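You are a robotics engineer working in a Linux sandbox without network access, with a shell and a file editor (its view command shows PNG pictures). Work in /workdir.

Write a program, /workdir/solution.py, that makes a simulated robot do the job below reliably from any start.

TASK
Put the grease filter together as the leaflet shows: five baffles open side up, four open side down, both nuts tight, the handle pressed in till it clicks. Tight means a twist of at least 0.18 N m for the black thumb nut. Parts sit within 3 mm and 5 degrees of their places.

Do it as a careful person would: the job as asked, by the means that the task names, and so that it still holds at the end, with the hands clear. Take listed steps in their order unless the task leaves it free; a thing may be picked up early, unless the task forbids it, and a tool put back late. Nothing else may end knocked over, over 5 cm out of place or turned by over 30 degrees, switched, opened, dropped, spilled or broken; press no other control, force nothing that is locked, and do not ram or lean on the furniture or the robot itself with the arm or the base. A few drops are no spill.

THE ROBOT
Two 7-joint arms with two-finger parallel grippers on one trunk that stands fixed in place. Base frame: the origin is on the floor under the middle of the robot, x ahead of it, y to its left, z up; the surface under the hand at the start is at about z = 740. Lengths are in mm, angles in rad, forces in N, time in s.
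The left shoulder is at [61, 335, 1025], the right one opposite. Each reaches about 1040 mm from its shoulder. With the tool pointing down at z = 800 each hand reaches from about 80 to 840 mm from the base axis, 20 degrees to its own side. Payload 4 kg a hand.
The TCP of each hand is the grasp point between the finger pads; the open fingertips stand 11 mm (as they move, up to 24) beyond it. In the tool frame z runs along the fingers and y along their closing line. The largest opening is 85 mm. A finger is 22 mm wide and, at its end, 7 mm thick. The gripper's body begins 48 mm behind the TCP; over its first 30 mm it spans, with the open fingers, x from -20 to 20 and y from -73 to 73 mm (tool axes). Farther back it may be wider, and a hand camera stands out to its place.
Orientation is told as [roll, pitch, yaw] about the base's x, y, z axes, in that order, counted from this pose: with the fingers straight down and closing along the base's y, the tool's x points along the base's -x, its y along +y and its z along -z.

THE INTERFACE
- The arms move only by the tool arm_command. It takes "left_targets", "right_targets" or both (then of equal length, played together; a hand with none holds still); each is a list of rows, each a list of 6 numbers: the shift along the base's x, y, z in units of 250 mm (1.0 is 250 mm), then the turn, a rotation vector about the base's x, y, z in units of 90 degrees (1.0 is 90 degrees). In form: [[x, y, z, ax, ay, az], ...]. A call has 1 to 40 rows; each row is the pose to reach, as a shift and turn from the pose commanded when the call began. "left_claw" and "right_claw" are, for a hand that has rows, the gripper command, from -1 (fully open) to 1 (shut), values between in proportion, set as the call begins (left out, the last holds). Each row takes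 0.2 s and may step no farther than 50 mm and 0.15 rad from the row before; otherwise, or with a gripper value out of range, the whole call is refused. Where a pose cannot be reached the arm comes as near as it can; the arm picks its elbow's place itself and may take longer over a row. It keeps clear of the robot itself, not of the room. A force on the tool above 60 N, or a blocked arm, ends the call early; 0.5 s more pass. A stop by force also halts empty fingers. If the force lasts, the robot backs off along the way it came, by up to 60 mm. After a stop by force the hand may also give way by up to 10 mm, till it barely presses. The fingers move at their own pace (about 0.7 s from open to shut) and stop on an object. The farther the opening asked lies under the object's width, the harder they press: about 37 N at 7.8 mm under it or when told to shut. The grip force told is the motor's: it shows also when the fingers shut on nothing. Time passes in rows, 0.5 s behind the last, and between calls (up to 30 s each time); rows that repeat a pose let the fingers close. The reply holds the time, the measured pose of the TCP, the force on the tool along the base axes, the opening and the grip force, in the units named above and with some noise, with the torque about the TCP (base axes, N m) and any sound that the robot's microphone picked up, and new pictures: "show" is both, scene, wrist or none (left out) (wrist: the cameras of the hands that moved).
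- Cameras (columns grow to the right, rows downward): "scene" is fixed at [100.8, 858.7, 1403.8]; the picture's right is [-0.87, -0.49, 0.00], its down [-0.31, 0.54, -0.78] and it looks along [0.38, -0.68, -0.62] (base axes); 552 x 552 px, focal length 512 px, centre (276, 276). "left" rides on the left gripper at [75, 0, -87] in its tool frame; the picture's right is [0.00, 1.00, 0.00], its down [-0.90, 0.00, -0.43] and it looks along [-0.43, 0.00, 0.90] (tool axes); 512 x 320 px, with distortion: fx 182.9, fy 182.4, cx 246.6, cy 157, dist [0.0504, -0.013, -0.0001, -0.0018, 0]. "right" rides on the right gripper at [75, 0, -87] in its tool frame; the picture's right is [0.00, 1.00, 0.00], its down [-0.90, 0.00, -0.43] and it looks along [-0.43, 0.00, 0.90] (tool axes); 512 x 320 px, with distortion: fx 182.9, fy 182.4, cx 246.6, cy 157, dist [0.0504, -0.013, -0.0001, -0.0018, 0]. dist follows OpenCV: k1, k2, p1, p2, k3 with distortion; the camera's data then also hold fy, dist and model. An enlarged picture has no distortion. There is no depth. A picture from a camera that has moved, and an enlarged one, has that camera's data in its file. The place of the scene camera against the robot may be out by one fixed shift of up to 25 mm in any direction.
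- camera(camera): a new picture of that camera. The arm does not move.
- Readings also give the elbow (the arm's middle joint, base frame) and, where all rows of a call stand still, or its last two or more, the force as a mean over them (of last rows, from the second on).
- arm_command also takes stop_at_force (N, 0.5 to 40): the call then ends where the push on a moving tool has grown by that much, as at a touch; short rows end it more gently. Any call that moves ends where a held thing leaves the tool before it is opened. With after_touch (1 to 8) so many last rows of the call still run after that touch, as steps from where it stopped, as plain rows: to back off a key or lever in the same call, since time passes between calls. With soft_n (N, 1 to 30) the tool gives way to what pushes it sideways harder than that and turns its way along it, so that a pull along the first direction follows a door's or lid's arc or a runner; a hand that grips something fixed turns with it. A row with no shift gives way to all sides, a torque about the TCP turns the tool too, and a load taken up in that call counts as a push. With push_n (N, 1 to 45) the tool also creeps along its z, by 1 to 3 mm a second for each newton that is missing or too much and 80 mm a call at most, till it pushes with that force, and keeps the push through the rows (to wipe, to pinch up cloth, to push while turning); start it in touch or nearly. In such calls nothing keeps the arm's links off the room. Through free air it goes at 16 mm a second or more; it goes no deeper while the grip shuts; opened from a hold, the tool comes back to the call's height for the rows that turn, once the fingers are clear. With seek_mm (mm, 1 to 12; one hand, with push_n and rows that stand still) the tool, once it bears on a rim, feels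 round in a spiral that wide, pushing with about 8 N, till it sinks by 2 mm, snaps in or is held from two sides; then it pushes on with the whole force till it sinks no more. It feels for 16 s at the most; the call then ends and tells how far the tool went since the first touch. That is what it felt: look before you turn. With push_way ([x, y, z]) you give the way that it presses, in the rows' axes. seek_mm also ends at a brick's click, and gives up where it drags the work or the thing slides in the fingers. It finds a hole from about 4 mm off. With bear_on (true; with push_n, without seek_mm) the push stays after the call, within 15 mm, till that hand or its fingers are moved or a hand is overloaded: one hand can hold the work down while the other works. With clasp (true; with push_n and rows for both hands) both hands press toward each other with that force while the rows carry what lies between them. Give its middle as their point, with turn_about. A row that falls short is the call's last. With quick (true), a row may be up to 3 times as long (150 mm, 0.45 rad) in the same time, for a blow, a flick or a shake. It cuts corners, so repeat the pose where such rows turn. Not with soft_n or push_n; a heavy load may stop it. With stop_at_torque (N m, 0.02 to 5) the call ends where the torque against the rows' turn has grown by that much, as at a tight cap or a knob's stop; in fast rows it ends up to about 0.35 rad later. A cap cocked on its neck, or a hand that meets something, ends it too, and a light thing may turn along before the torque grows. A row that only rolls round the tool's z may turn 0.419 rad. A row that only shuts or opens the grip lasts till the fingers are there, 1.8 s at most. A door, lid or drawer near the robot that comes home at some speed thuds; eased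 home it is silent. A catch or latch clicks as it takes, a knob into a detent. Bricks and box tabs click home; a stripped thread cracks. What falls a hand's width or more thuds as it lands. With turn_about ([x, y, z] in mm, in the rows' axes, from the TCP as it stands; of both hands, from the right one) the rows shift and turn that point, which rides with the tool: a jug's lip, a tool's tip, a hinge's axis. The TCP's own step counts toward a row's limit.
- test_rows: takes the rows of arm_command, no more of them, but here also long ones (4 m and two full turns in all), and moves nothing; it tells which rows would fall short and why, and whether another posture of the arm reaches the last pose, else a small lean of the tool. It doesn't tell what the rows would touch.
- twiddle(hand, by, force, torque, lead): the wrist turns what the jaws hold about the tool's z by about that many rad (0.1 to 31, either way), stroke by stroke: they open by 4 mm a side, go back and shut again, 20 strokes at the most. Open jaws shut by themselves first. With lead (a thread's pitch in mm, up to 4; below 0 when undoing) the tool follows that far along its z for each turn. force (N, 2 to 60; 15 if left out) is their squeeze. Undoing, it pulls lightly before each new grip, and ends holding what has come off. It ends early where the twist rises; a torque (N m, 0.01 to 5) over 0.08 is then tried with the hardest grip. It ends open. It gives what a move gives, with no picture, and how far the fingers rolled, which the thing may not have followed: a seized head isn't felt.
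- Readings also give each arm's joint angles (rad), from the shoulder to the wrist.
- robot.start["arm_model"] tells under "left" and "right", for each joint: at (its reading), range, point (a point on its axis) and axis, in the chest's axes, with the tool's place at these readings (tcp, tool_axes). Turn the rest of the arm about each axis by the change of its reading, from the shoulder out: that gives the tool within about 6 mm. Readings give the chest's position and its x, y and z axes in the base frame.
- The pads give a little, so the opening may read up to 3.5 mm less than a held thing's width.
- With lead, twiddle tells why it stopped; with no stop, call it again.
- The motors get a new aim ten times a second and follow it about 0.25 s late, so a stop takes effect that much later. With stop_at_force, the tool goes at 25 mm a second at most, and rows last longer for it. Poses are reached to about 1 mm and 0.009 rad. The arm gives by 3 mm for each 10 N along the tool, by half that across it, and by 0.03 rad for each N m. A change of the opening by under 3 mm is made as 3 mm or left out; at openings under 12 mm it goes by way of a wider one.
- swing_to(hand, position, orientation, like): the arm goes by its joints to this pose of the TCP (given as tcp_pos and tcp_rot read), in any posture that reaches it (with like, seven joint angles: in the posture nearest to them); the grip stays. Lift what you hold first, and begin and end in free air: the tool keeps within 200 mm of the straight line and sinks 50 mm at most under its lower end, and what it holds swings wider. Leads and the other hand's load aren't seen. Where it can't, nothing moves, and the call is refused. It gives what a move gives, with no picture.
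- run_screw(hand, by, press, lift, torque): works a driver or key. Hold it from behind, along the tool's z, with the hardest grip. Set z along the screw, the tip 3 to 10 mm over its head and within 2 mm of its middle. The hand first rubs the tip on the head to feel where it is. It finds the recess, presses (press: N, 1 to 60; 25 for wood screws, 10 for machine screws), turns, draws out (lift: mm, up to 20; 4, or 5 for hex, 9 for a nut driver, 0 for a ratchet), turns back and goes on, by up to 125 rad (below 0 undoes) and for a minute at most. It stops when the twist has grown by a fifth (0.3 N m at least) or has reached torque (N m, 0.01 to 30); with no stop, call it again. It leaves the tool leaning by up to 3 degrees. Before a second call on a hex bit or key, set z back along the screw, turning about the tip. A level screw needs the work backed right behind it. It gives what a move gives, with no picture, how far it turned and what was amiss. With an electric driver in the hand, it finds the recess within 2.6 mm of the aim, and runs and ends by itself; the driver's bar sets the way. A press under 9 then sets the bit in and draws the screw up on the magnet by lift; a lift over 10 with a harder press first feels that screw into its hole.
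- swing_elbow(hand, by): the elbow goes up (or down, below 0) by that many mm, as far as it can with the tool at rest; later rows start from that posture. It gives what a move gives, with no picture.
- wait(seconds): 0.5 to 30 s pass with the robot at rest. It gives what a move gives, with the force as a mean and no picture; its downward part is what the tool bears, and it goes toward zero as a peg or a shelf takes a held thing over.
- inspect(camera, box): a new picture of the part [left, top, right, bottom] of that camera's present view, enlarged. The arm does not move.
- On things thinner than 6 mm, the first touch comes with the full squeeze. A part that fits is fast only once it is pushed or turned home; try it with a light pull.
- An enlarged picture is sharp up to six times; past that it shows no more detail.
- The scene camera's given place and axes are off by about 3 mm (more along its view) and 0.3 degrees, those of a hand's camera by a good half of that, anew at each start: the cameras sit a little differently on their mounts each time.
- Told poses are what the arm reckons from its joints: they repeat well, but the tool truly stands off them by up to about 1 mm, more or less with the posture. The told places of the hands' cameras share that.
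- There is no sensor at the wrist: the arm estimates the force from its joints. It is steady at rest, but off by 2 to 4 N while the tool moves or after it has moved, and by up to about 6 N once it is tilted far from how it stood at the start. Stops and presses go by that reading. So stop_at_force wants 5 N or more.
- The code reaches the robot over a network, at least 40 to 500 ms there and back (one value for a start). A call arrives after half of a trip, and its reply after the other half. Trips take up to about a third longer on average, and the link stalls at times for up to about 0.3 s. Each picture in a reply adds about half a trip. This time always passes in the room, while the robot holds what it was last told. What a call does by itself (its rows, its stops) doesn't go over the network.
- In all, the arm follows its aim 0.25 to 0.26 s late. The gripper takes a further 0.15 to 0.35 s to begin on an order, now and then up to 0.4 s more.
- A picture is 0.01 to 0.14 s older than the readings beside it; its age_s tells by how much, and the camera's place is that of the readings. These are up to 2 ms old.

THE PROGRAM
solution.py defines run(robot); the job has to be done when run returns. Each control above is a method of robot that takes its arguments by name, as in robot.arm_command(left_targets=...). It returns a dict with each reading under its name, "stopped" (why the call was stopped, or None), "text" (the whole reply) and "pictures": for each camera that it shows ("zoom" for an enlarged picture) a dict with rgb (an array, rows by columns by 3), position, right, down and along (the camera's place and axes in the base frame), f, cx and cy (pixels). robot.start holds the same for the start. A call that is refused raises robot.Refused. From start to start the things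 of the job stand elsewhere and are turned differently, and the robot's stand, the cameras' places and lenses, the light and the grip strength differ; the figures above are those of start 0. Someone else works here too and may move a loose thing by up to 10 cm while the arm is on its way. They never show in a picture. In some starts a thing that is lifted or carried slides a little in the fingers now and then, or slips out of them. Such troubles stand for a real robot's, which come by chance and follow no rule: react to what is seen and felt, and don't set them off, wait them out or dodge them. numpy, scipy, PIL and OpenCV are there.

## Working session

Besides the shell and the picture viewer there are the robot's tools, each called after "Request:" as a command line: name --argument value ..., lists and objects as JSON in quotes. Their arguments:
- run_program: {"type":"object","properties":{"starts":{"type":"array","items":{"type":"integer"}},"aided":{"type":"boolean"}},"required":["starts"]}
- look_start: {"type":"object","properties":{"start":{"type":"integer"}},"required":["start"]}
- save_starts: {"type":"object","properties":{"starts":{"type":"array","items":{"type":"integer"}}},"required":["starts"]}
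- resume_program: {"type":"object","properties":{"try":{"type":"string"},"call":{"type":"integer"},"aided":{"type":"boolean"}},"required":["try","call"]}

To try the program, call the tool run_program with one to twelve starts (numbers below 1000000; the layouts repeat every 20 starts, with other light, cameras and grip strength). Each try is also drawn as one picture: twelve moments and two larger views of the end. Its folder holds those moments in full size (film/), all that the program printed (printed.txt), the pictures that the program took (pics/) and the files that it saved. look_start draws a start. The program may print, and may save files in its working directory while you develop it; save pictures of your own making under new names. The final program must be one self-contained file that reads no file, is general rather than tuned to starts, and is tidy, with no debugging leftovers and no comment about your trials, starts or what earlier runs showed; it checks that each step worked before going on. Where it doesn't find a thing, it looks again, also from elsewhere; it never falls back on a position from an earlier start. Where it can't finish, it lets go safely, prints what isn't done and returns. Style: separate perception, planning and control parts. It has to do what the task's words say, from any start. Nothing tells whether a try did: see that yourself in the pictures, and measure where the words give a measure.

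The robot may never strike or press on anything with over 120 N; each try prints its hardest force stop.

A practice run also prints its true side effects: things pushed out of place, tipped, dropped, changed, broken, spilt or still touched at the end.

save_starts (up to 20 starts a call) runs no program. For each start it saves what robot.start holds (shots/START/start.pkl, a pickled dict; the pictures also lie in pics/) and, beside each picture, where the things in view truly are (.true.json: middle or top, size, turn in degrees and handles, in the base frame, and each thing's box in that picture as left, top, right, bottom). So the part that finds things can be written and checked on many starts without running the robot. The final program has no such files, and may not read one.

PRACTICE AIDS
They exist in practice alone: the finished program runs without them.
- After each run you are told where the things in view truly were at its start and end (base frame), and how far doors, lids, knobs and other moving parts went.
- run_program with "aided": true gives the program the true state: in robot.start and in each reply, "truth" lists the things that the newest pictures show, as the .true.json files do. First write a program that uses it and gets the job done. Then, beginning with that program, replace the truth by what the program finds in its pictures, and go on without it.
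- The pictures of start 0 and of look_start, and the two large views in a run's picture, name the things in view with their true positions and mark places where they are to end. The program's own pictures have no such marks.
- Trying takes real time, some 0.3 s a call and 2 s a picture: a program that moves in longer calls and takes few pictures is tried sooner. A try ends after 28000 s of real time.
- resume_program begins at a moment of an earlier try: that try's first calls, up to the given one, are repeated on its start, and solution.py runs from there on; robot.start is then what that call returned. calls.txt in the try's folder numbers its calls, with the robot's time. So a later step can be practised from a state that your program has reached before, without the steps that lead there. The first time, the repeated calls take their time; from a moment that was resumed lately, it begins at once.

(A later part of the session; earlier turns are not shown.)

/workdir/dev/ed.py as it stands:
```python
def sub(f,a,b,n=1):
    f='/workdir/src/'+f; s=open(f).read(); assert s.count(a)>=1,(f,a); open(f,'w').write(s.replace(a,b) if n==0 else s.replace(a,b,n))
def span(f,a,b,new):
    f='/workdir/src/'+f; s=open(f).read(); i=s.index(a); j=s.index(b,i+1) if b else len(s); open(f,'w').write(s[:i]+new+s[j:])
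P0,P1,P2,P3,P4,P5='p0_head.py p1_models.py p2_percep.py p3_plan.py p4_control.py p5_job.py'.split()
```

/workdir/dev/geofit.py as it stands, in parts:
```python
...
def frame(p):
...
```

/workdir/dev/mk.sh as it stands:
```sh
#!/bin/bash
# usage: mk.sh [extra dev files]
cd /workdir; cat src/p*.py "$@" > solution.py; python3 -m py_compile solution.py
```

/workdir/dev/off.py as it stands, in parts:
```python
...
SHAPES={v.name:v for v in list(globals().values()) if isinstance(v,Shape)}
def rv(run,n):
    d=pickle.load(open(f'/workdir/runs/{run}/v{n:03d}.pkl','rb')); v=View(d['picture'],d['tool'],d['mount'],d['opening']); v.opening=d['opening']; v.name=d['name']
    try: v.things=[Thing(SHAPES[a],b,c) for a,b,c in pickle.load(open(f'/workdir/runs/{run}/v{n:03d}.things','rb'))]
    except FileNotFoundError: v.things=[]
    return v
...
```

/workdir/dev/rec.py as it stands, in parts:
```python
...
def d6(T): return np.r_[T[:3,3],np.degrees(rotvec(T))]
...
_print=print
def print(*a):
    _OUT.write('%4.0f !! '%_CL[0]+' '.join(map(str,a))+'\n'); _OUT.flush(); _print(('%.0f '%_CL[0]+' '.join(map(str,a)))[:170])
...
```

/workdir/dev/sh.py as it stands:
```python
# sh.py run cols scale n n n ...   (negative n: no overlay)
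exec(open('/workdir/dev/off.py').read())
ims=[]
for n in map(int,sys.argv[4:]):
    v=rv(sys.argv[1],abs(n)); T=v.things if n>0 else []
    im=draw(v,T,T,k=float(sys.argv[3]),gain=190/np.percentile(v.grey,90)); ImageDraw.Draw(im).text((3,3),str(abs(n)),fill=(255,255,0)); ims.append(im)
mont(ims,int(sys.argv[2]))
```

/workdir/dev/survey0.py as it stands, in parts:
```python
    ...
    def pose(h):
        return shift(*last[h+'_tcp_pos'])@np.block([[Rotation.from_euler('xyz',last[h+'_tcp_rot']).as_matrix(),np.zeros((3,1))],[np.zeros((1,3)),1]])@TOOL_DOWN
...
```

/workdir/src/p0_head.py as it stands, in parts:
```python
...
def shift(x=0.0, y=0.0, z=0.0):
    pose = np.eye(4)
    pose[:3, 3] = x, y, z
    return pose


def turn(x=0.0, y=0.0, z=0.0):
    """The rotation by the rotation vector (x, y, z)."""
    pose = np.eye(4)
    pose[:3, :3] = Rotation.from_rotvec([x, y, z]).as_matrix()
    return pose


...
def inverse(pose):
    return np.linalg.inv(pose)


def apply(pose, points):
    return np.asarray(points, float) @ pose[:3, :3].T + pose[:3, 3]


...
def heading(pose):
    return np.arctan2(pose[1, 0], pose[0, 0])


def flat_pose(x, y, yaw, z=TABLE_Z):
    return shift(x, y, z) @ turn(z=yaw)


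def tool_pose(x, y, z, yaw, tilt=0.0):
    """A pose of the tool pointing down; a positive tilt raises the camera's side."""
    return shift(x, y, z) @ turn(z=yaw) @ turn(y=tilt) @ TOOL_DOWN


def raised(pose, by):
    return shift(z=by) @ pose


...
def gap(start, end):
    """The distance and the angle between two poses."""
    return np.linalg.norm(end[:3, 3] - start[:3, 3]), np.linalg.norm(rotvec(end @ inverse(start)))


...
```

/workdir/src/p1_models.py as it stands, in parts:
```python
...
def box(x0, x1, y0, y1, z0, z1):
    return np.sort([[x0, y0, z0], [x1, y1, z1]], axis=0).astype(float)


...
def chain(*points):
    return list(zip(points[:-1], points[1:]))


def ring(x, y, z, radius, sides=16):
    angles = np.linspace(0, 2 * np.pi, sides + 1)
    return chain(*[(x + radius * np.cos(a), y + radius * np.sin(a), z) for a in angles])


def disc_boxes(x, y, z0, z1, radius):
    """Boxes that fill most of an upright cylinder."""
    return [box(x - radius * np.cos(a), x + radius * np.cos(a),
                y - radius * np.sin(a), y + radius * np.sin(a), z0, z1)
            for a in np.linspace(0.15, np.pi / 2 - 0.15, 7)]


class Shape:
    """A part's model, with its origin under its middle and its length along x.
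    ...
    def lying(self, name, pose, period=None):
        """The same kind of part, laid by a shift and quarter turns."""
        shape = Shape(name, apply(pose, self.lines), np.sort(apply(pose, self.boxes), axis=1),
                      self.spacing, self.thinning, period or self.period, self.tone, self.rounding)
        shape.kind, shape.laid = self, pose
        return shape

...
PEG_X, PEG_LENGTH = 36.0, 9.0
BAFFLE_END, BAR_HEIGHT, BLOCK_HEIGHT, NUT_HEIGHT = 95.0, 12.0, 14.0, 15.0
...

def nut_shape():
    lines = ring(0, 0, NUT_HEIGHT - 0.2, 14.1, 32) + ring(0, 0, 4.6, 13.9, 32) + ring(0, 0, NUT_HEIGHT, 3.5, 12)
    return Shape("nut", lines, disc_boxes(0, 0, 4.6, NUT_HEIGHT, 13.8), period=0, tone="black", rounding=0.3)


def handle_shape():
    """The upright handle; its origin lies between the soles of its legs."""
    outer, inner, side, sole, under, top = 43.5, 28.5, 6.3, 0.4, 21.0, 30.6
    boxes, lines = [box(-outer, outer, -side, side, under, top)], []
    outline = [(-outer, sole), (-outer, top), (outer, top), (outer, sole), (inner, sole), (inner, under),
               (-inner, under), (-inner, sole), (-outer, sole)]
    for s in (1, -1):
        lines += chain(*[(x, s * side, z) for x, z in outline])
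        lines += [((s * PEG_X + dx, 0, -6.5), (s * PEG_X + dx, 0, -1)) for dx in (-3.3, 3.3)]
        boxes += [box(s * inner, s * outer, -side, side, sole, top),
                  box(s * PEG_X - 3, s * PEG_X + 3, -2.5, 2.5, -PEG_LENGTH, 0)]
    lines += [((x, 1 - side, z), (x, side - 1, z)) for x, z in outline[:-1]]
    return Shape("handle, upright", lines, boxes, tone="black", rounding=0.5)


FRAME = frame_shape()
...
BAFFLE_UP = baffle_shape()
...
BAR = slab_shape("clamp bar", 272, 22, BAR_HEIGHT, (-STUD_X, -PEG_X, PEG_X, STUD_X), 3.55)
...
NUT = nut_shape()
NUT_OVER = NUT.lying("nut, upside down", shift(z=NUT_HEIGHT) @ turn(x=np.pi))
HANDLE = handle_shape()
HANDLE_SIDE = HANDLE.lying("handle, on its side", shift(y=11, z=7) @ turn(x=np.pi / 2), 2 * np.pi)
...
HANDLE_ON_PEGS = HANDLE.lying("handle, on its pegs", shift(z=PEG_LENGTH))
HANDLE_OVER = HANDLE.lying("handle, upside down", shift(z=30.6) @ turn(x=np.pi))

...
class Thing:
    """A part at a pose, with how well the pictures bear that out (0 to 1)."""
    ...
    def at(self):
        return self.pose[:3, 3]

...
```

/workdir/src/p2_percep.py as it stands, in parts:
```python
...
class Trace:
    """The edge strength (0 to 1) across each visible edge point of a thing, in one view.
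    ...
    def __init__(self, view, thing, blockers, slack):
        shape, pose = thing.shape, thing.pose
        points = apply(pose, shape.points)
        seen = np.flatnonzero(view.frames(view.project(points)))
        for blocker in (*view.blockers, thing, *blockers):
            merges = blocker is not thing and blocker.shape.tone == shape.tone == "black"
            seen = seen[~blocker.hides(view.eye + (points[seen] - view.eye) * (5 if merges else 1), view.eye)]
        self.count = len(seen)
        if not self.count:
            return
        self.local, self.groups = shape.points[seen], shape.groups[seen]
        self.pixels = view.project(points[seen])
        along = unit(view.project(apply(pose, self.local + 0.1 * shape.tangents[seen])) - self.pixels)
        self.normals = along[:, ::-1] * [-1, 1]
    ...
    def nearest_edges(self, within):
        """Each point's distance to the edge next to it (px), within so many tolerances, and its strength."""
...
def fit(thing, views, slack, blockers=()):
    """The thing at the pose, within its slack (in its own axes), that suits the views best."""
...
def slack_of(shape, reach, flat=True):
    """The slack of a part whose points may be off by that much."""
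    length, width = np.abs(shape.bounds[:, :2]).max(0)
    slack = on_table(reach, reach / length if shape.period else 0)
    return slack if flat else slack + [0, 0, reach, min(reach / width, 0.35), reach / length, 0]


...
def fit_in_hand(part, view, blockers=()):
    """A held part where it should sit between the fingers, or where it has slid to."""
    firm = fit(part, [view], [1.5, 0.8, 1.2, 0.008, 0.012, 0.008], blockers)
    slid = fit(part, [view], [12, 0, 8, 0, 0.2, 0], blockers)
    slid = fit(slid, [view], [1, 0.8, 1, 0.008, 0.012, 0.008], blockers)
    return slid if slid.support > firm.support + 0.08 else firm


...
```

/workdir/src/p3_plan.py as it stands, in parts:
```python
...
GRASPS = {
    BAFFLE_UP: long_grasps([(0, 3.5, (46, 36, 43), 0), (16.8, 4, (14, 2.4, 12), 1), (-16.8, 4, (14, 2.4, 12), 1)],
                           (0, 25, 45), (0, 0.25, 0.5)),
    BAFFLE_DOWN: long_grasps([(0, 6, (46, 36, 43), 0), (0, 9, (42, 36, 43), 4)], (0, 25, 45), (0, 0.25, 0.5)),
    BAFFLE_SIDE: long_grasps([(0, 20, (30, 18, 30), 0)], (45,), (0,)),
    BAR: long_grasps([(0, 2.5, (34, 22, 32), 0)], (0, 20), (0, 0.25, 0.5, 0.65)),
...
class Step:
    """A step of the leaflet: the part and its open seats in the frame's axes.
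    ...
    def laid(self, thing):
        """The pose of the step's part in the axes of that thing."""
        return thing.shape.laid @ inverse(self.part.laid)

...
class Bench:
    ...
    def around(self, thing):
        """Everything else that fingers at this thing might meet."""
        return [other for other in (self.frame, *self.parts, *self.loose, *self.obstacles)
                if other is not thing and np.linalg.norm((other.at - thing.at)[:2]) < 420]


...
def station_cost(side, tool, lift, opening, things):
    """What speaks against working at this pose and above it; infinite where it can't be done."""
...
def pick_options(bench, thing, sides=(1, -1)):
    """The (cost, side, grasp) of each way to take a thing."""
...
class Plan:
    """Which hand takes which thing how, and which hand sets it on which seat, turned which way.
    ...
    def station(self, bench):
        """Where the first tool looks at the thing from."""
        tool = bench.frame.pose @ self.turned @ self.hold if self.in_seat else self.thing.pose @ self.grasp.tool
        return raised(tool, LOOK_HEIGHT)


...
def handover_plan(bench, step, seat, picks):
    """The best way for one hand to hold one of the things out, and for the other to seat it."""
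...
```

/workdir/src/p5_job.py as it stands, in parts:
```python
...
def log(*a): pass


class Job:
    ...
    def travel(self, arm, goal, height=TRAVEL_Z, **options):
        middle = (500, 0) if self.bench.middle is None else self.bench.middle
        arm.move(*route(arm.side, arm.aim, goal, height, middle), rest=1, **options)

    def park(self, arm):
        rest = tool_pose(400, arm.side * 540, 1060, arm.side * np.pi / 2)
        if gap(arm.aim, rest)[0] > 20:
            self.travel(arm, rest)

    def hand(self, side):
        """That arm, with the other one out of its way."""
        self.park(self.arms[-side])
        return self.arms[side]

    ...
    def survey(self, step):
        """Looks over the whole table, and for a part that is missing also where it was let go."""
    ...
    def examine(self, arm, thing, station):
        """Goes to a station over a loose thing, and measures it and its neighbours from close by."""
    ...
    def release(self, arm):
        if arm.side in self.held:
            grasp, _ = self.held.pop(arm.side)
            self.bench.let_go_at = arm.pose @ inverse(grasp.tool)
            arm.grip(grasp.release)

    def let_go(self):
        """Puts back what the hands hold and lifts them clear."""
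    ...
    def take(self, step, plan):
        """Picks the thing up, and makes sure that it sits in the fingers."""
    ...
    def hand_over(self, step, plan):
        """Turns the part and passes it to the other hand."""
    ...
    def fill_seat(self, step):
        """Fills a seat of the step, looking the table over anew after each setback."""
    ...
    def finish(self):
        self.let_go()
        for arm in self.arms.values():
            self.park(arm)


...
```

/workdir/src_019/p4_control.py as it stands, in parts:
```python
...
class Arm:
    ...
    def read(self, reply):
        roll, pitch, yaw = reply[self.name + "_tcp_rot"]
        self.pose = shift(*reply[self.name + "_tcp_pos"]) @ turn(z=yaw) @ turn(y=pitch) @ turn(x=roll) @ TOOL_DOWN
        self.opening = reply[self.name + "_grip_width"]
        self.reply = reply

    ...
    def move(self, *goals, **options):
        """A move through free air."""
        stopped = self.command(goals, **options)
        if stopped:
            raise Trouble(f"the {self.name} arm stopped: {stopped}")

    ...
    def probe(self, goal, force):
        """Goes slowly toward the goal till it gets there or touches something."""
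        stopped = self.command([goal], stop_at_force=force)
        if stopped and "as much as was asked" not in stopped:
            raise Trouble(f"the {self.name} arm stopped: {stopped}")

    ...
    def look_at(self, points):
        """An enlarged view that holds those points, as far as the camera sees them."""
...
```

View /workdir/v/a.png

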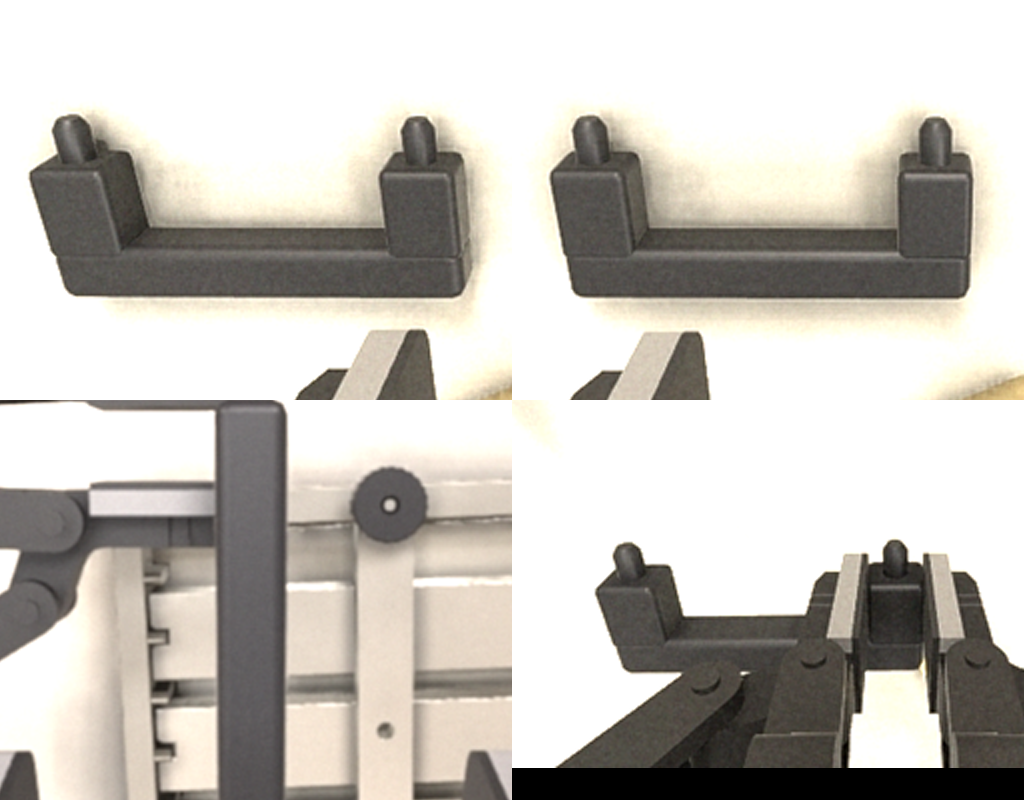

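```bash
cd /workdir; cat > /tmp/t7.py <<'E'
import re
src=open('/workdir/dev/off.py').read()
exec(src)
SHAPES['handle, lying']=HANDLE_SIDE
def hs(outer=43.5,inner=28.5,side=6.3,sole=0.4,under=21.0,top=30.6,peg=3.3,rounding=0.5):
    boxes, lines = [box(-outer, outer, -side, side, under, top)], []
    outline = [(-outer, sole), (-outer, top), (outer, top), (outer, sole), (inner, sole), (inner, under),(-inner, under), (-inner, sole), (-outer, sole)]
    for s in (1, -1):
        lines += chain(*[(x, s * side, z) for x, z in outline])
        lines += [((s * PEG_X + dx, 0, -6.5), (s * PEG_X + dx, 0, -1)) for dx in (-peg, peg)]
        boxes += [box(s * inner, s * outer, -side, side, sole, top), box(s * PEG_X - 2.5, s * PEG_X + 2.5, -1, 1, -PEG_LENGTH, 0)]
    lines += [((x, 1 - side, z), (x, side - 1, z)) for x, z in outline[:-1]]
    return Shape("handle, upright", lines, boxes, tone="black", rounding=rounding)
D=[]
for run in sorted(glob.glob('runs/019*'))+['runs/021_start42']:
    L=open(run+'/log.txt').read(); r=run[5:]
    for a,b in re.findall(r'examine #(\d+) #(\d+) <handle',L)[:1]:
        vs=[rv(r,int(a)),rv(r,int(b))]; t=vs[0].things[0]; D.append(('lying' if t.shape is HANDLE_SIDE else 'block',r,vs,t))
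    for kind in ('confirm','hold','handover'):
        for a in re.findall(kind+r' #(\d+) <handle',L):
            v=rv(r,int(a)); D.append((kind,r,[v],[t for t in v.things if t.shape.kind is HANDLE][0]))
E
python3 - <<'E'
exec(open('/workdir/dev/ed.py').read())
sub(P2,'merges = blocker is not thing and blocker.shape.tone == shape.tone == "black"','merges = blocker.shape.tone == shape.tone == "black"')
E
cat > /tmp/t8.py <<'E'
exec(open('/tmp/t7.py').read())
# residuals per line, lying views
H=hs(44,28,7,0,20,30,3.3,0.6)
for kind in ('lying','confirm'):
  acc={}
  for k,r,vs,t in D:
    if k!=kind: continue
    S=H.lying('x',t.shape.laid,2*np.pi)
    f=fit(Thing(S,t.pose),vs,slack_of(S,2))
    for v in vs:
        tr=Trace(v,f,[],np.zeros(6)); d,s=tr.nearest_edges(1.7)
        loc=apply(inverse(S.laid),tr.local)
        # mm per px along the handle's axes
        J=tr.jacobian[:,:3]@S.laid[:3,:3]
        for p,j,dd,ss in zip(loc,J,d,s):
            if ss<0.5: continue
            key=tuple('%s=%.1f'%(a,abs(x)) for a,x,vals in zip('xyz',p,((44,28,39.3,32.7),(7,),(0,20,30))) if any(abs(abs(x)-q)<0.01 for q in vals))
            out=np.array([np.sign(p[0])*(1 if abs(p[0])>36 else -1)*any('x' in q for q in key),np.sign(p[1]),(1 if p[2]>25 else -1)*any('z' in q for q in key)])
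            n=j/np.linalg.norm(j); sg=np.sign(n@out)
            acc.setdefault(key,[]).append((sg*dd/np.linalg.norm(j),np.abs(n).sum()-1,*np.abs(n)))
  print(kind)
  for key,a in sorted(acc.items()):
    a=np.array(a)
    if len(a)>25: print('  ',key,len(a),'out %.2f sd %.2f  L1-1 %.2f'%(np.median(a[:,0]),a[:,0].std(),a[:,1].mean()),a[:,2:].mean(0))
E
python3 /tmp/t8.py
```

```text
lying
   ('x=28.0', 'y=7.0') 412 out -0.55 sd 0.55  L1-1 0.22 [0.94 0.28 0.  ]
   ('x=28.0', 'z=0.0') 128 out -1.15 sd 0.59  L1-1 0.25 [0.89 0.   0.35]
   ('x=32.7',) 96 out 0.09 sd 0.48  L1-1 0.22 [0.94 0.28 0.  ]
   ('x=39.3',) 96 out 0.23 sd 0.32  L1-1 0.22 [0.94 0.29 0.  ]
   ('x=44.0', 'y=7.0') 719 out -0.67 sd 0.67  L1-1 0.23 [0.93 0.3  0.  ]
   ('x=44.0', 'z=0.0') 220 out -1.48 sd 0.67  L1-1 0.30 [0.74 0.   0.56]
   ('x=44.0', 'z=30.0') 92 out -0.34 sd 0.45  L1-1 0.22 [0.95 0.   0.27]
   ('y=7.0', 'z=0.0') 175 out -1.31 sd 0.82  L1-1 0.29 [0.   0.35 0.94]
   ('y=7.0', 'z=20.0') 612 out 0.01 sd 0.45  L1-1 0.33 [0.   0.43 0.9 ]
   ('y=7.0', 'z=30.0') 1012 out -0.03 sd 0.20  L1-1 0.37 [0.   0.5  0.87]
confirm
   ('x=44.0', 'y=7.0') 422 out -0.44 sd 0.56  L1-1 0.16 [0.2  0.97 0.  ]
   ('x=44.0', 'z=0.0') 68 out 0.03 sd 0.60  L1-1 0.15 [0.99 0.   0.16]
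   ('x=44.0', 'z=30.0') 72 out -1.21 sd 0.77  L1-1 0.39 [0.81 0.   0.58]
   ('y=7.0', 'z=0.0') 33 out -0.05 sd 0.36  L1-1 0.02 [0.   1.   0.02]
   ('y=7.0', 'z=20.0') 56 out 0.06 sd 0.13  L1-1 0.01 [0.   1.   0.01]
   ('y=7.0', 'z=30.0') 1055 out -0.26 sd 0.67  L1-1 0.04 [0.   1.   0.04]
```

```bash
cd /workdir; cat > /tmp/t8.py <<'E'
exec(open('/tmp/t7.py').read())
def evalu(H,black):
  global gripper_shape
  print('----')
  res={}
  for k,r,vs,t in D:
    S=H.lying('x',t.shape.laid,2*np.pi); v=vs[0]
    for w in vs: w.blockers[0].shape.tone='black' if black else None
    if k in('lying','block','confirm'):
        f=fit(Thing(S,t.pose),vs,slack_of(S,2)); res.setdefault(k,[]).append(np.r_[d6(inverse(t.pose)@f.pose)[[0,1,2,4]],f.support])
    elif k=='handover':
        p=flat_pose(*t.at[:2],heading(t.pose),940 if r[:3]=='019' else 939.5)
        f=fit(Thing(S,p),vs,[4,4,4,0.1,0.09,0.09]); res.setdefault(k,[]).append(np.r_[d6(inverse(p)@f.pose)[[0,1,2,4]],f.support])
    else:
        g=min(GRASPS[HANDLE],key=lambda g:gap(v.tool@inverse(g.tool),t.pose)[1]); p=v.tool@inverse(g.tool)
        L=open('runs/'+r+'/log.txt').read()
        nuts=[Thing(NUT,flat_pose(*map(float,m.split()[:2]),0,782.4)) for m in re.findall(r'confirm #\d+ <nut \[([^\]]*)\]',L)]
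        f=fit_in_hand(Thing(S,p),v,nuts); res.setdefault(k,[]).append(np.r_[d6(inverse(p)@f.pose)[[0,1,2,4]],f.support])
  for k,a in res.items():
    a=np.array(a); print(k,len(a),'mean',a.mean(0),'sd',a.std(0),'min s %.2f'%a[:,4].min())
  a=np.array(res['hold']); print('pair diff rms',np.sqrt(((a[::2]-a[1::2])**2).mean(0)))
  print('z',a[:,2].round(1)); print('ho z',np.array(res['handover'])[:,2].round(1))
evalu(hs(),False)
for black in (False,True):
  evalu(hs(43.2,28.6,6.85,0.6,19.2,29.4,3.45,0.4),black)
E
python3 /tmp/t8.py
```

```text
----
lying 12 mean [-0.01  0.03  0.    0.    0.74] sd [0.07 0.09 0.   0.   0.02] min s 0.68
confirm 12 mean [ 0.03 -0.    0.    0.    0.88] sd [0.09 0.01 0.   0.   0.06] min s 0.74
hold 24 mean [-0.27 -0.02 -0.43 -0.59  0.85] sd [1.14 0.13 1.43 2.58 0.08] min s 0.54
handover 12 mean [ 0.53 -0.15  2.9  -1.45  0.81] sd [0.99 1.13 2.07 2.72 0.04] min s 0.72
block 1 mean [0.1  0.09 0.   0.   0.84] sd [0. 0. 0. 0. 0.] min s 0.84
pair diff rms [0.72 0.08 1.9  3.67 0.07]
z [ 0.3 -1.4 -0.4 -3.8  0.5 -0.6  0.5  1.   0.2  0.4 -0.1 -1.   0.8 -0.1 -0.8 -5.2  0.6  0.1  0.7 -0.   0.1 -2.1 -0.4  0.2]
ho z [ 4.9  3.   3.4  0.7  2.4  5.5  1.1  3.7 -0.3 -0.2  4.6  6. ]
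----
lying 12 mean [-0.03 -0.87  0.    0.    0.87] sd [0.09 0.1  0.   0.   0.04] min s 0.74
confirm 12 mean [0.05 0.17 0.   0.   0.84] sd [0.47 0.27 0.   0.   0.06] min s 0.72
hold 24 mean [-0.52 -0.03 -3.65 -0.06  0.89] sd [2.72 0.09 2.83 1.28 0.04] min s 0.76
handover 12 mean [ 0.03  0.2  -0.83 -0.03  0.87] sd [2.67 0.88 1.03 1.48 0.04] min s 0.77
block 1 mean [0.28 0.3  0.   0.   0.77] sd [0. 0. 0. 0. 0.] min s 0.77
pair diff rms [0.98 0.07 1.55 0.98 0.05]
z [-6.8 -4.9 -7.1 -7.4 -5.3 -3.7 -0.7 -0.4 -4.9 -0.8 -6.1 -4.5 -0.5  0.1 -6.9 -7.8 -0.4  0.1 -0.2  0.2 -6.9 -5.6 -3.7 -3.6]
ho z [-2.1 -1.4  0.3 -2.9  0.  -0.7  0.4 -0.1  0.4 -0.8 -1.9 -1.2]
----
lying 12 mean [-0.03 -0.87  0.    0.    0.87] sd [0.09 0.1  0.   0.   0.04] min s 0.74
confirm 12 mean [0.05 0.17 0.   0.   0.84] sd [0.47 0.27 0.   0.   0.06] min s 0.72
hold 24 mean [-0.52 -0.04 -3.62 -0.07  0.88] sd [2.69 0.09 2.84 1.28 0.04] min s 0.74
handover 12 mean [ 0.03  0.2  -0.83 -0.03  0.87] sd [2.67 0.88 1.03 1.48 0.04] min s 0.77
block 1 mean [0.28 0.3  0.   0.   0.77] sd [0. 0. 0. 0. 0.] min s 0.77
pair diff rms [0.95 0.07 1.6  0.87 0.05]
z [-6.9 -4.9 -7.  -7.3 -5.3 -3.6 -0.6 -0.3 -4.9 -0.8 -6.  -4.4 -0.4  0.1 -6.8 -7.8 -0.4  0.2 -0.3  0.2 -6.9 -5.5 -3.6 -3.6]
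ho z [-2.1 -1.4  0.3 -2.9  0.  -0.7  0.4 -0.1  0.4 -0.8 -1.9 -1.2]
```

```bash
cd /workdir; python3 - <<'E'
exec(open('/workdir/dev/ed.py').read())
sub(P1,"outer, inner, side, sole, under, top = 43.5, 28.5, 6.3, 0.4, 21.0, 30.6","outer, inner, side, sole, under, top = 43.2, 28.6, 6.85, 0.6, 19.2, 29.4")
sub(P1,"for dx in (-3.3, 3.3)]","for dx in (-3.45, 3.45)]")
sub(P1,"box(s * PEG_X - 3, s * PEG_X + 3, -2.5, 2.5, -PEG_LENGTH, 0)]","box(s * PEG_X - 2.5, s * PEG_X + 2.5, -2, 2, -PEG_LENGTH, sole)]")
sub(P1,'tone="black", rounding=0.5)','tone="black", rounding=0.4)')
sub(P1,"shift(z=30.6) @ turn(x=np.pi)","shift(z=30) @ turn(x=np.pi)")
E
cat > /tmp/t9.py <<'E'
import re
exec(open('/workdir/dev/off.py').read())
def ns(r1=14.1,r2=13.9,top=14.8,low=4.6,hole=True,tone='black',rb=13.8):
    lines = ring(0, 0, top, r1, 32) + ring(0, 0, low, r2, 32) + (ring(0, 0, NUT_HEIGHT, 3.5, 12) if hole else [])
    return Shape("nut", lines, disc_boxes(0, 0, low, top, rb), period=0, tone=tone, rounding=0.3)
D=[]
for run in sorted(glob.glob('runs/019*'))+['runs/021_start42']:
    L=open(run+'/log.txt').read(); r=run[5:]
    for a,b in re.findall(r'examine #(\d+) #(\d+) <nut',L):
        vs=[rv(r,int(a)),rv(r,int(b))]; t=vs[0].things[0]
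        if t.support>0.5: D.append(('examine',r,vs,t))
    for kind in ('confirm','hold'):
        for a in re.findall(kind+r' #(\d+) <nut',L):
            v=rv(r,int(a)); D.append((kind,r,[v],[t for t in v.things if t.shape.kind is NUT][0]))
def evalu(N):
  print('----'); res={}; O=N.lying('o',NUT_OVER.laid)
  for k,r,vs,t in D:
    v=vs[0]
    if k!='hold':
        f=fit(Thing(N,t.pose),vs,slack_of(N,2)); o=fit(Thing(O,t.pose),vs,slack_of(N,5)); z=fit(f,vs,[3,3,5,0,0,0])
        res.setdefault(k,[]).append(np.r_[d6(inverse(t.pose)@f.pose)[:2],d6(inverse(t.pose)@z.pose)[2],f.support-o.support,f.support])
    else:
        g=min(GRASPS[NUT],key=lambda g:gap(v.tool@inverse(g.tool),t.pose)[1]); p=v.tool@inverse(g.tool)
        f=fit_in_hand(Thing(N,p),v); res.setdefault(k,[]).append(np.r_[v.tool[:3,:3].T@(f.at-p[:3,3]),0,f.support])
  for k,a in res.items():
    a=np.array(a); print(k,len(a),'mean',a.mean(0),'sd',a.std(0),'min',a[:,3:].min(0))
  a=np.array(res['hold']); print('pair diff rms',np.sqrt(((a[::2]-a[1::2])**2).mean(0)))
if __name__=='__main__':
  evalu(ns(tone=None)); evalu(ns()); evalu(ns(13.9,13.9,14.6,5.0)); evalu(ns(13.7,13.7,14.6,5.0,rb=13.4))
E
python3 /tmp/t9.py
```

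```text
----
examine 26 mean [-0.01 -0.01 -0.64  0.16  0.8 ] sd [0.02 0.02 0.56 0.06 0.04] min [0.03 0.73]
confirm 26 mean [-0.02 -0.01 -0.19 -0.02  0.69] sd [0.07 0.03 0.42 0.08 0.02] min [-0.11  0.66]
hold 52 mean [-0.28 -0.02  0.19  0.    0.85] sd [0.29 0.08 0.37 0.   0.06] min [0.   0.71]
pair diff rms [0.05 0.04 0.03 0.   0.03]
----
examine 26 mean [ 0.04  0.01 -0.65  0.22  0.87] sd [0.05 0.03 0.57 0.05 0.03] min [0.12 0.79]
confirm 26 mean [ 0.01  0.01 -0.44  0.06  0.94] sd [0.03 0.03 0.39 0.04 0.02] min [0.   0.86]
hold 52 mean [-0.23 -0.04  0.2   0.    0.  ] sd [0.29 0.06 0.36 0.   0.  ] min [0. 0.]
pair diff rms [0.06 0.03 0.04 0.   0.  ]
----
examine 26 mean [0.03 0.05 0.5  0.29 0.85] sd [0.09 0.06 0.55 0.04 0.03] min [0.19 0.76]
confirm 26 mean [0.03 0.06 0.61 0.13 0.95] sd [0.09 0.13 0.49 0.04 0.03] min [0.07 0.86]
hold 52 mean [-0.12 -0.04 -0.15  0.    0.  ] sd [0.3  0.05 0.33 0.   0.  ] min [0. 0.]
pair diff rms [0.04 0.02 0.04 0.   0.  ]
----
examine 26 mean [-0.1  -0.06  1.53  0.22  0.68] sd [0.18 0.19 0.55 0.03 0.04] min [0.17 0.6 ]
confirm 26 mean [-0.05  0.03  1.8   0.2   0.87] sd [0.14 0.17 0.53 0.03 0.03] min [0.11 0.8 ]
hold 52 mean [ 0.03 -0.02 -0.4   0.    0.  ] sd [0.27 0.07 0.29 0.   0.  ] min [0. 0.]
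pair diff rms [0.04 0.04 0.03 0.   0.  ]
```

```bash
cd /workdir; python3 - <<'E'
exec(open('/workdir/dev/ed.py').read())
span(P1,"def nut_shape():","def handle_shape():",'''def nut_shape():
    """The knurled head of a nut, which stands on a narrow boss."""
    under, top = 4.8, NUT_HEIGHT - 0.3
    return Shape("nut", ring(0, 0, top, 14, 32) + ring(0, 0, under, 13.9, 32), disc_boxes(0, 0, under, top, 13.8),
                 spacing=0.9, period=0, tone="black", rounding=0.3)


''')
E
cat > /tmp/t10.py <<'E'
__name__='x'
exec(open('/tmp/t9.py').read())
evalu(NUT)
print([Trace(vs[0],t,[],np.zeros(6)).count for k,r,vs,t in D if k=='hold'])
E
python3 /tmp/t10.py
cat > dev/x_flip.py <<'E'

# ---- dev: skip to a step (parts before it are in the frame), turn a part over and lay it down, go on
SKIP=int(__import__('os').environ.get('X',4))
def run(robot):
    base=dict(robot.wait(seconds=0.5)); base['pictures']={n:robot.camera(camera=n)['pictures'][n] for n in ('left','right')}
    class P:
        start=base
        def __getattr__(s,k): return getattr(robot,k)
    job=Job(P()); b=job.bench
    for st in job.steps[:SKIP]: b.seated+=[(st.part,s) for s in st.seats]; st.seats=[]
    job.let_go()
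    for a in job.arms.values(): job.park(a)
    for k,shape in FLIPS:
        step=job.steps[k]
        job.survey(step)
        thing=[t for t in b.loose if t.shape.kind is shape.kind and t.shape is not shape][0]
        fake=Step('lay',shape,[inverse(b.frame.pose)@thing.pose],30)
        po=place_options
        def fake_options(bench,step,seat,side,hold,release):
            o=[(station_cost(side,bench.frame.pose@seat@turn(z=a)@hold,80,release,bench.around(thing)),seat@turn(z=a)) for a in np.arange(0,6.2,np.pi if shape.kind in(BAR,BAFFLE_UP) else np.pi/4)]
            return [x for x in o if x[0]<np.inf]
        globals()['place_options']=fake_options
        picks=[Plan(c,thing,s,g,inverse(fake.laid(thing))@g.tool,fake.seats[0]) for c,s,g in pick_options(b,thing)]
        plan=handover_plan(b,fake,fake.seats[0],picks)
        globals()['place_options']=po
        log('FLIP',plan)
        job.examine(job.hand(plan.side),thing,plan.station(b))
        job.take(fake,plan); job.hand_over(fake,plan)
        arm=job.arms[-plan.side]; goal=b.frame.pose@plan.turned@plan.second.tool
        job.travel(arm,raised(goal,70)); arm.move(raised(goal,12)); arm.probe(raised(goal,-3),6); job.release(arm); job.let_go(); b.let_go_at=None
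    for step in job.steps:
        while step.seats:
            job.fill_seat(step)
            if step.part is NUT: step.seats=[]
    job.finish()
E
cat > /tmp/f.py <<'E'
FLIPS=[(4,NUT_OVER),(4,NUT_OVER),(5,HANDLE_OVER)]
E
dev/mk.sh dev/rec.py /tmp/f.py dev/x_flip.py
```

```text
----
examine 26 mean [ 0.05  0.04 -0.18  0.25  0.87] sd [0.05 0.04 0.58 0.03 0.03] min [0.18 0.81]
confirm 26 mean [ 0.03  0.04 -0.08  0.09  0.95] sd [0.04 0.07 0.68 0.03 0.02] min [0.03 0.87]
hold 52 mean [-0.36 -0.05  0.25  0.    0.95] sd [0.34 0.05 0.51 0.   0.04] min [0.   0.81]
pair diff rms [0.06 0.03 0.08 0.   0.03]
[74, 75, 78, 77, 77, 77, 73, 73, 83, 83, 78, 77, 74, 74, 81, 81, 80, 79, 78, 78, 76, 77, 83, 83, 76, 76, 81, 82, 81, 83, 81, 83, 73, 73, 75, 75, 83, 83, 74, 74, 78, 77, 73, 73, 79, 79, 78, 77, 71, 71, 83, 82]
```

```bash
cd /workdir; python3 - <<'E'
exec(open('/workdir/dev/ed.py').read())
span(P1,"def nut_shape():","def handle_shape():",'''def nut_shape():
    """The knurled head of a nut, on its narrow boss."""
    under, top = 4.8, NUT_HEIGHT - 0.3
    boxes = disc_boxes(0, 0, under, top, 13.8) + [box(-5, 5, -5, 5, 0, under)]
    return Shape("nut", ring(0, 0, top, 14, 32) + ring(0, 0, under, 13.9, 32), boxes,
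                 spacing=0.9, period=0, tone="black", rounding=0.3)


''')
E
dev/mk.sh dev/rec.py /tmp/f.py dev/x_flip.py
```

```text
(no output)
```

Request:
resume_program --try "runs/021_start42" --call 488

```text
start 42: the program crashed; ended at 782 s after 46 calls; force stops 0; side effects: none; picture: runs/022_start42/film.png
truly, at the start (base frame, mm): 
truly, at the end (base frame, mm): filter frame middle [576.0, 56.0, 768.0], turned -178.0 degrees; steel baffle middle [476.0, 52.0, 752.0], turned 2.0 degrees; steel baffle middle [677.0, 59.0, 752.0], turned 2.0 degrees; steel baffle middle [627.0, 57.0, 752.0], turned -178.0 degrees; steel baffle middle [526.0, 55.0, 752.0], turned -178.0 degrees; steel baffle middle [577.0, 56.0, 752.0], turned 2.0 degrees; steel baffle middle [652.0, 58.0, 761.0], turned 2.0 degrees; steel baffle middle [501.0, 54.0, 761.0], turned -178.0 degrees; steel baffle middle [601.0, 57.0, 761.0], turned -178.0 degrees; steel baffle middle [550.0, 55.0, 761.0], turned -178.0 degrees; clamp bar middle [577.0, 56.0, 777.0], turned 2.0 degrees; black thumb nut middle [379.0, 101.0, 747.0], turned -93.0 degrees; black thumb nut middle [349.0, -147.0, 747.0], turned -36.0 degrees; black filter handle middle [416.0, -371.0, 747.0], turned 153.0 degrees; long black divider middle [472.0, -600.0, 768.0], turned -90.0 degrees; short white divider middle [524.0, -600.0, 768.0], turned 90.0 degrees
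Traceback (most recent call last):
  File "solution.py", line 1732, in run
    job.survey(step)
    ~~~~~~~~~~^^^^^^
  File "solution.py", line 1380, in survey
    bench.frame = find_frame(table, bench.frame, bench.parts)
                                                 ^^^^^^^^^^^
  File "solution.py", line 989, in parts
    return [Thing(shape, self.frame.pose @ seat) for shape, seat in self.seated]
                         ^^^^^^^^^^^^^^^
AttributeError: 'NoneType' object has no attribute 'pose'
```

```bash
cd /workdir; python3 - <<'E'
s=open('dev/x_flip.py').read()
s=s.replace("    job.let_go()\n    for a","    b.frame=Thing(FRAME,flat_pose(*FRAME0)); b.middle=b.frame.at[:2].copy(); job.let_go()\n    for a")
open('dev/x_flip.py','w').write(s)
E
echo "FRAME0=(576,56,0.033)" >> /tmp/f.py; dev/mk.sh dev/rec.py /tmp/f.py dev/x_flip.py
```

```text
(no output)
```

Request:
resume_program --try "runs/021_start42" --call 488

```text
start 42: the program crashed; ended at 815 s after 60 calls; force stops 0; side effects: none; picture: runs/023_start42/film.png
truly, at the start (base frame, mm): 
truly, at the end (base frame, mm): filter frame middle [576.0, 56.0, 768.0], turned -178.0 degrees; steel baffle middle [476.0, 52.0, 752.0], turned 2.0 degrees; steel baffle middle [677.0, 59.0, 752.0], turned 2.0 degrees; steel baffle middle [627.0, 57.0, 752.0], turned -178.0 degrees; steel baffle middle [526.0, 55.0, 752.0], turned -178.0 degrees; steel baffle middle [577.0, 56.0, 752.0], turned 2.0 degrees; steel baffle middle [652.0, 58.0, 761.0], turned 2.0 degrees; steel baffle middle [501.0, 54.0, 761.0], turned -178.0 degrees; steel baffle middle [601.0, 57.0, 761.0], turned -178.0 degrees; steel baffle middle [550.0, 55.0, 761.0], turned -178.0 degrees; clamp bar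 middle [577.0, 56.0, 777.0], turned 2.0 degrees; black thumb nut middle [379.0, 101.0, 747.0], turned -93.0 degrees; black thumb nut middle [592.0, 375.0, 750.0], turned 123.0 degrees; black filter handle middle [416.0, -371.0, 747.0], turned 153.0 degrees; long black divider middle [472.0, -600.0, 768.0], turned -90.0 degrees; short white divider middle [524.0, -600.0, 768.0], turned 90.0 degrees
Traceback (most recent call last):
  File "solution.py", line 1746, in run
    job.take(fake,plan); job.hand_over(fake,plan)
                         ~~~~~~~~~~~~~^^^^^^^^^^^
  File "solution.py", line 1474, in hand_over
    self.travel(giver, plan.meeting)
    ~~~~~~~~~~~^^^^^^^^^^^^^^^^^^^^^
  File "solution.py", line 1342, in travel
    arm.move(*route(arm.side, arm.aim, goal, height, middle), rest=1, **options)
    ~~~~~~~~^^^^^^^^^^^^^^^^^^^^^^^^^^^^^^^^^^^^^^^^^^^^^^^^^^^^^^^^^^^^^^^^^^^^
  File "solution.py", line 1267, in move
    raise Trouble(f"the {self.name} arm stopped: {stopped}")
<run_path>.Trouble: the left arm stopped: stopped in row 26 (left hand): the held thing left the tool; the commanded pose is now the measured one
```

```bash
cd /workdir; grep -v '~' runs/023_start42/log.txt | cut -c1-200; ls runs/023_start42/film | head -20; tail -5 runs/023_start42/calls.txt
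```

```text
 782 survey
     #1-23
     <frame [576.6  57.9 740. ] 1.9 s=0.54>
     <handle, on its side [ 417.8 -371.9  740. ] 152.5 s=0.88>
     <nut [ 351.1 -148.1  740. ] 0.0 s=0.88>
     <handle block [ 402.1 -251.   740. ] 90.3 s=0.85>
     <nut, upside down [379.6 103.6 740. ] 0.0 s=0.76>
     <obstacle [687. 761. 740.] 0.0 s=1.00>
     <obstacle [ 462. -596.  740.] 0.0 s=1.00>
     <obstacle [ 559. -601.  740.] 0.0 s=1.00>
     <obstacle [ 501. -601.  740.] 0.0 s=1.00>
     <obstacle [ 610. -602.  740.] 0.0 s=1.00>
 782 FLIP side 1 cost 0.4 <nut [ 351.1 -148.1  740. ] 0.0 s=0.88> grasp [0. 0. 4.] tilt 0 w 28 seat [-232.1 -198.6    0. ] handover
 799 examine #25 #26 <nut [ 349.9 -146.6  740. ] 0.0 s=0.83> [-1.1  1.6  0.   0.   0.   0. ]
 808 grip l [ 350.  -146.3  767.2] w=27.5 F=[-0.1, -0.3, 1.9] 
 809 lifted #27 <nut [ 349.3 -146.4  816.4] -0.1 s=0.93>(up [-10.  -0.])
   HEARD thud t=815
00_735s.png
01_735s.png
02_773s.png
03_773s.png
04_773s.png
05_773s.png
06_815s.png
07_815s.png
08_815s.png
09_815s.png
10_815s.png
11_815s.png
544 806.1 s arm_command
545 808.1 s arm_command
546 809.3 s arm_command
547 809.3 s inspect
548 815.0 s arm_command
```

View /workdir/runs/023_start42/film.png

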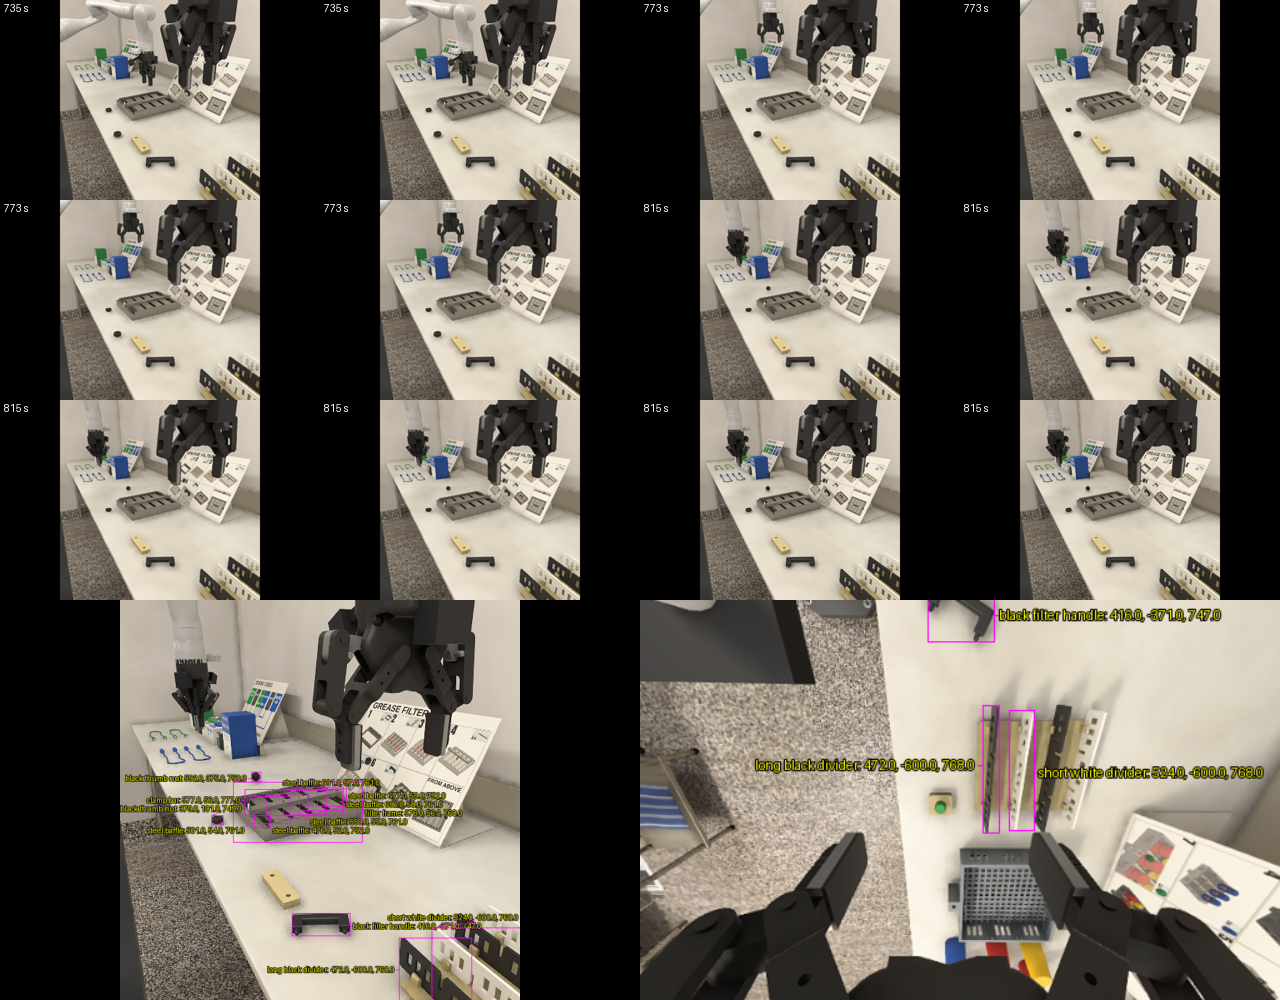

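```bash
cd /workdir; cat > dev/x_look.py <<'E'

def run(robot):
    r=robot.wait(seconds=5); base=dict(r); base['pictures']={n:robot.camera(camera=n)['pictures'][n] for n in ('left','right')}
    T=[t for t in robot.camera(camera='scene')['truth'] if 'nut' in t['name']]
    _print([{k:v for k,v in t.items() if k!='box'} for t in T])
    class P:
        start=base
        def __getattr__(s,k): return getattr(robot,k)
    job=Job(P()); arm=job.arms[1]
    c=max(T,key=lambda t:t['centre'][1])['centre']
    for dx,dy,yaw,tilt in ((0,0,np.pi/2,0),(-60,0,np.pi/2,0),(-40,0,np.pi,0),(0,-90,np.pi/2,0)):
        job.travel(arm,tool_pose(c[0]+dx,c[1]+dy,800,yaw,tilt),opening=85); arm.look_at(np.array([c],float))
E
dev/mk.sh dev/rec.py dev/x_look.py
```

```text
(no output)
```

Request:
resume_program --try "runs/023_start42" --call 548 --aided true

```text
start 42: the program ran to its end; ended at 841 s after 12 calls; force stops 0; side effects: none; picture: runs/024_start42/film.png
truly, at the start (base frame, mm): 
truly, at the end (base frame, mm): filter frame middle [576.0, 56.0, 768.0], turned -178.0 degrees; steel baffle middle [476.0, 52.0, 752.0], turned 2.0 degrees; steel baffle middle [677.0, 59.0, 752.0], turned 2.0 degrees; steel baffle middle [526.0, 55.0, 752.0], turned -178.0 degrees; steel baffle middle [577.0, 56.0, 752.0], turned 2.0 degrees; steel baffle middle [652.0, 58.0, 761.0], turned 2.0 degrees; steel baffle middle [501.0, 54.0, 761.0], turned -178.0 degrees; steel baffle middle [601.0, 57.0, 761.0], turned -178.0 degrees; steel baffle middle [550.0, 55.0, 761.0], turned -178.0 degrees; clamp bar middle [577.0, 56.0, 777.0], turned 2.0 degrees; black thumb nut middle [379.0, 101.0, 747.0], turned -93.0 degrees; black thumb nut middle [416.0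, 186.0, 747.0], turned -109.0 degrees; black filter handle middle [416.0, -371.0, 747.0], turned 153.0 degrees; long black divider middle [472.0, -600.0, 768.0], turned -90.0 degrees; short white divider middle [524.0, -600.0, 768.0], turned 90.0 degrees; green marker middle [385.0, -670.0, 756.0], turned -90.0 degrees
[{'name': 'black thumb nut', 'centre': [379.0, 101.0, 747.0], 'size': [28.0, 28.0, 15.0], 'yaw': -93.0, 'tilt': 0, 'foot_top_z': [740.0, 755.0]}, {'name': 'black thumb nut', 'centre': [418.0, 211.0, 956.0], 'size': [28.0, 28.0, 15.0], 'yaw': -174.0, 'tilt': 52, 'foot_top_z': [939.0, 973.0]}]
```

```bash
cd /workdir; python3 dev/sh.py 024_start42 2 1 -1 -2 -3 -4
```

```text
(no output)
```

View /workdir/v/a.png

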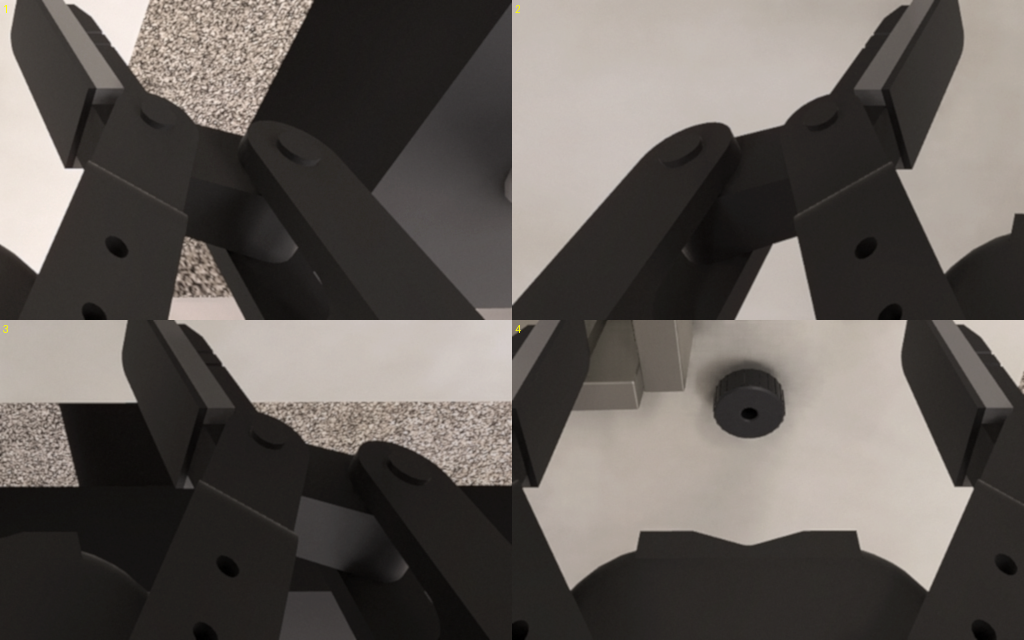

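```bash
cd /workdir; for s in 35 36; do grep -v '~' runs/019_start$s/log.txt | grep -A2 'confirm.*clamp' | cut -c1-150;  grep -m1 'handle,' runs/019_start$s/log.txt; done; t=$(grep 'confirm.*clamp' runs/019_start36/log.txt | awk '{print $1}'); awk -v t=$t '$2>t-2 && $2<t+3' runs/019_start36/calls.txt; grep ' frame #' runs/019_start36/log.txt | tail -1
```

```text
 596 confirm #74 <clamp bar [421.8 111.2 770.4] 88.7 s=0.88> [ 0.4  0.1  0.   0.   0.  -0.1]
 596 plan side 1 cost 2.1 <nut [ 260.4 -106.3  740. ] 0.0 s=0.78> grasp [0. 0. 4.] tilt 0 w 28 seat [127.    0.   42.4]
 608 examine #75 #76 <nut [ 260.2 -105.7  740. ] 0.0 s=0.76> [-0.3  0.6]
     <handle, lying [ 299.3 -335.6  740. ] -74.1 s=0.79>
 476 confirm #74 <clamp bar [603.1 -60.  770.4] 87.0 s=0.81> [-0.3  0.4  0.   0.   0.   0.1]
 476 plan side 1 cost 1.3 <nut [421.9 -94.3 740. ] 0.0 s=0.82> grasp [0. 0. 4.] tilt 0 w 28 seat [127.    0.   42.4]
 486 examine #75 #76 <nut [422.  -94.7 740. ] 0.0 s=0.82> [ 0.1 -0.4]
     <handle, lying [ 434.3 -225.8  740. ] -114.5 s=0.78>
366 475.8 s arm_command
367 475.8 s inspect
1089 frame #90 <frame [602.3 -60.3 739.5] 87.3 s=0.85> [0.4 0. ]
```

```bash
cd /workdir; printf 'FLIPS=[(4,NUT_OVER),(4,NUT_OVER),(5,HANDLE_OVER)]\nFRAME0=(602.3,-60.3,1.524)\n' > /tmp/f.py; dev/mk.sh dev/rec.py /tmp/f.py dev/x_flip.py
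```

```text
(no output)
```

Request:
resume_program --try "runs/019_start36" --call 367

```text
start 36: the program crashed; ended at 1518 s after 523 calls; force stops 0; side effects: none; picture: runs/025_start36/film.png
truly, at the start (base frame, mm): 
truly, at the end (base frame, mm): 
1240 Setback with the handle: no part for the handle is to be seen
1284 Setback with the handle: no part for the handle is to be seen
1331 Setback with the handle: no part for the handle is to be seen
1378 Setback with the handle: no part for the handle is to be seen
1425 Setback with the handle: no part for the handle is to be seen
1471 Setback with the handle: no part for the handle is to be seen
1518 Setback with the handle: no part for the handle is to be seen
Traceback (most recent call last):
  File "solution.py", line 1751, in run
    job.fill_seat(step)
    ~~~~~~~~~~~~~^^^^^^
  File "solution.py", line 1654, in fill_seat
    raise Trouble(f"the {step.name} could not be fitted")
<run_path>.Trouble: the handle could not be fitted
```

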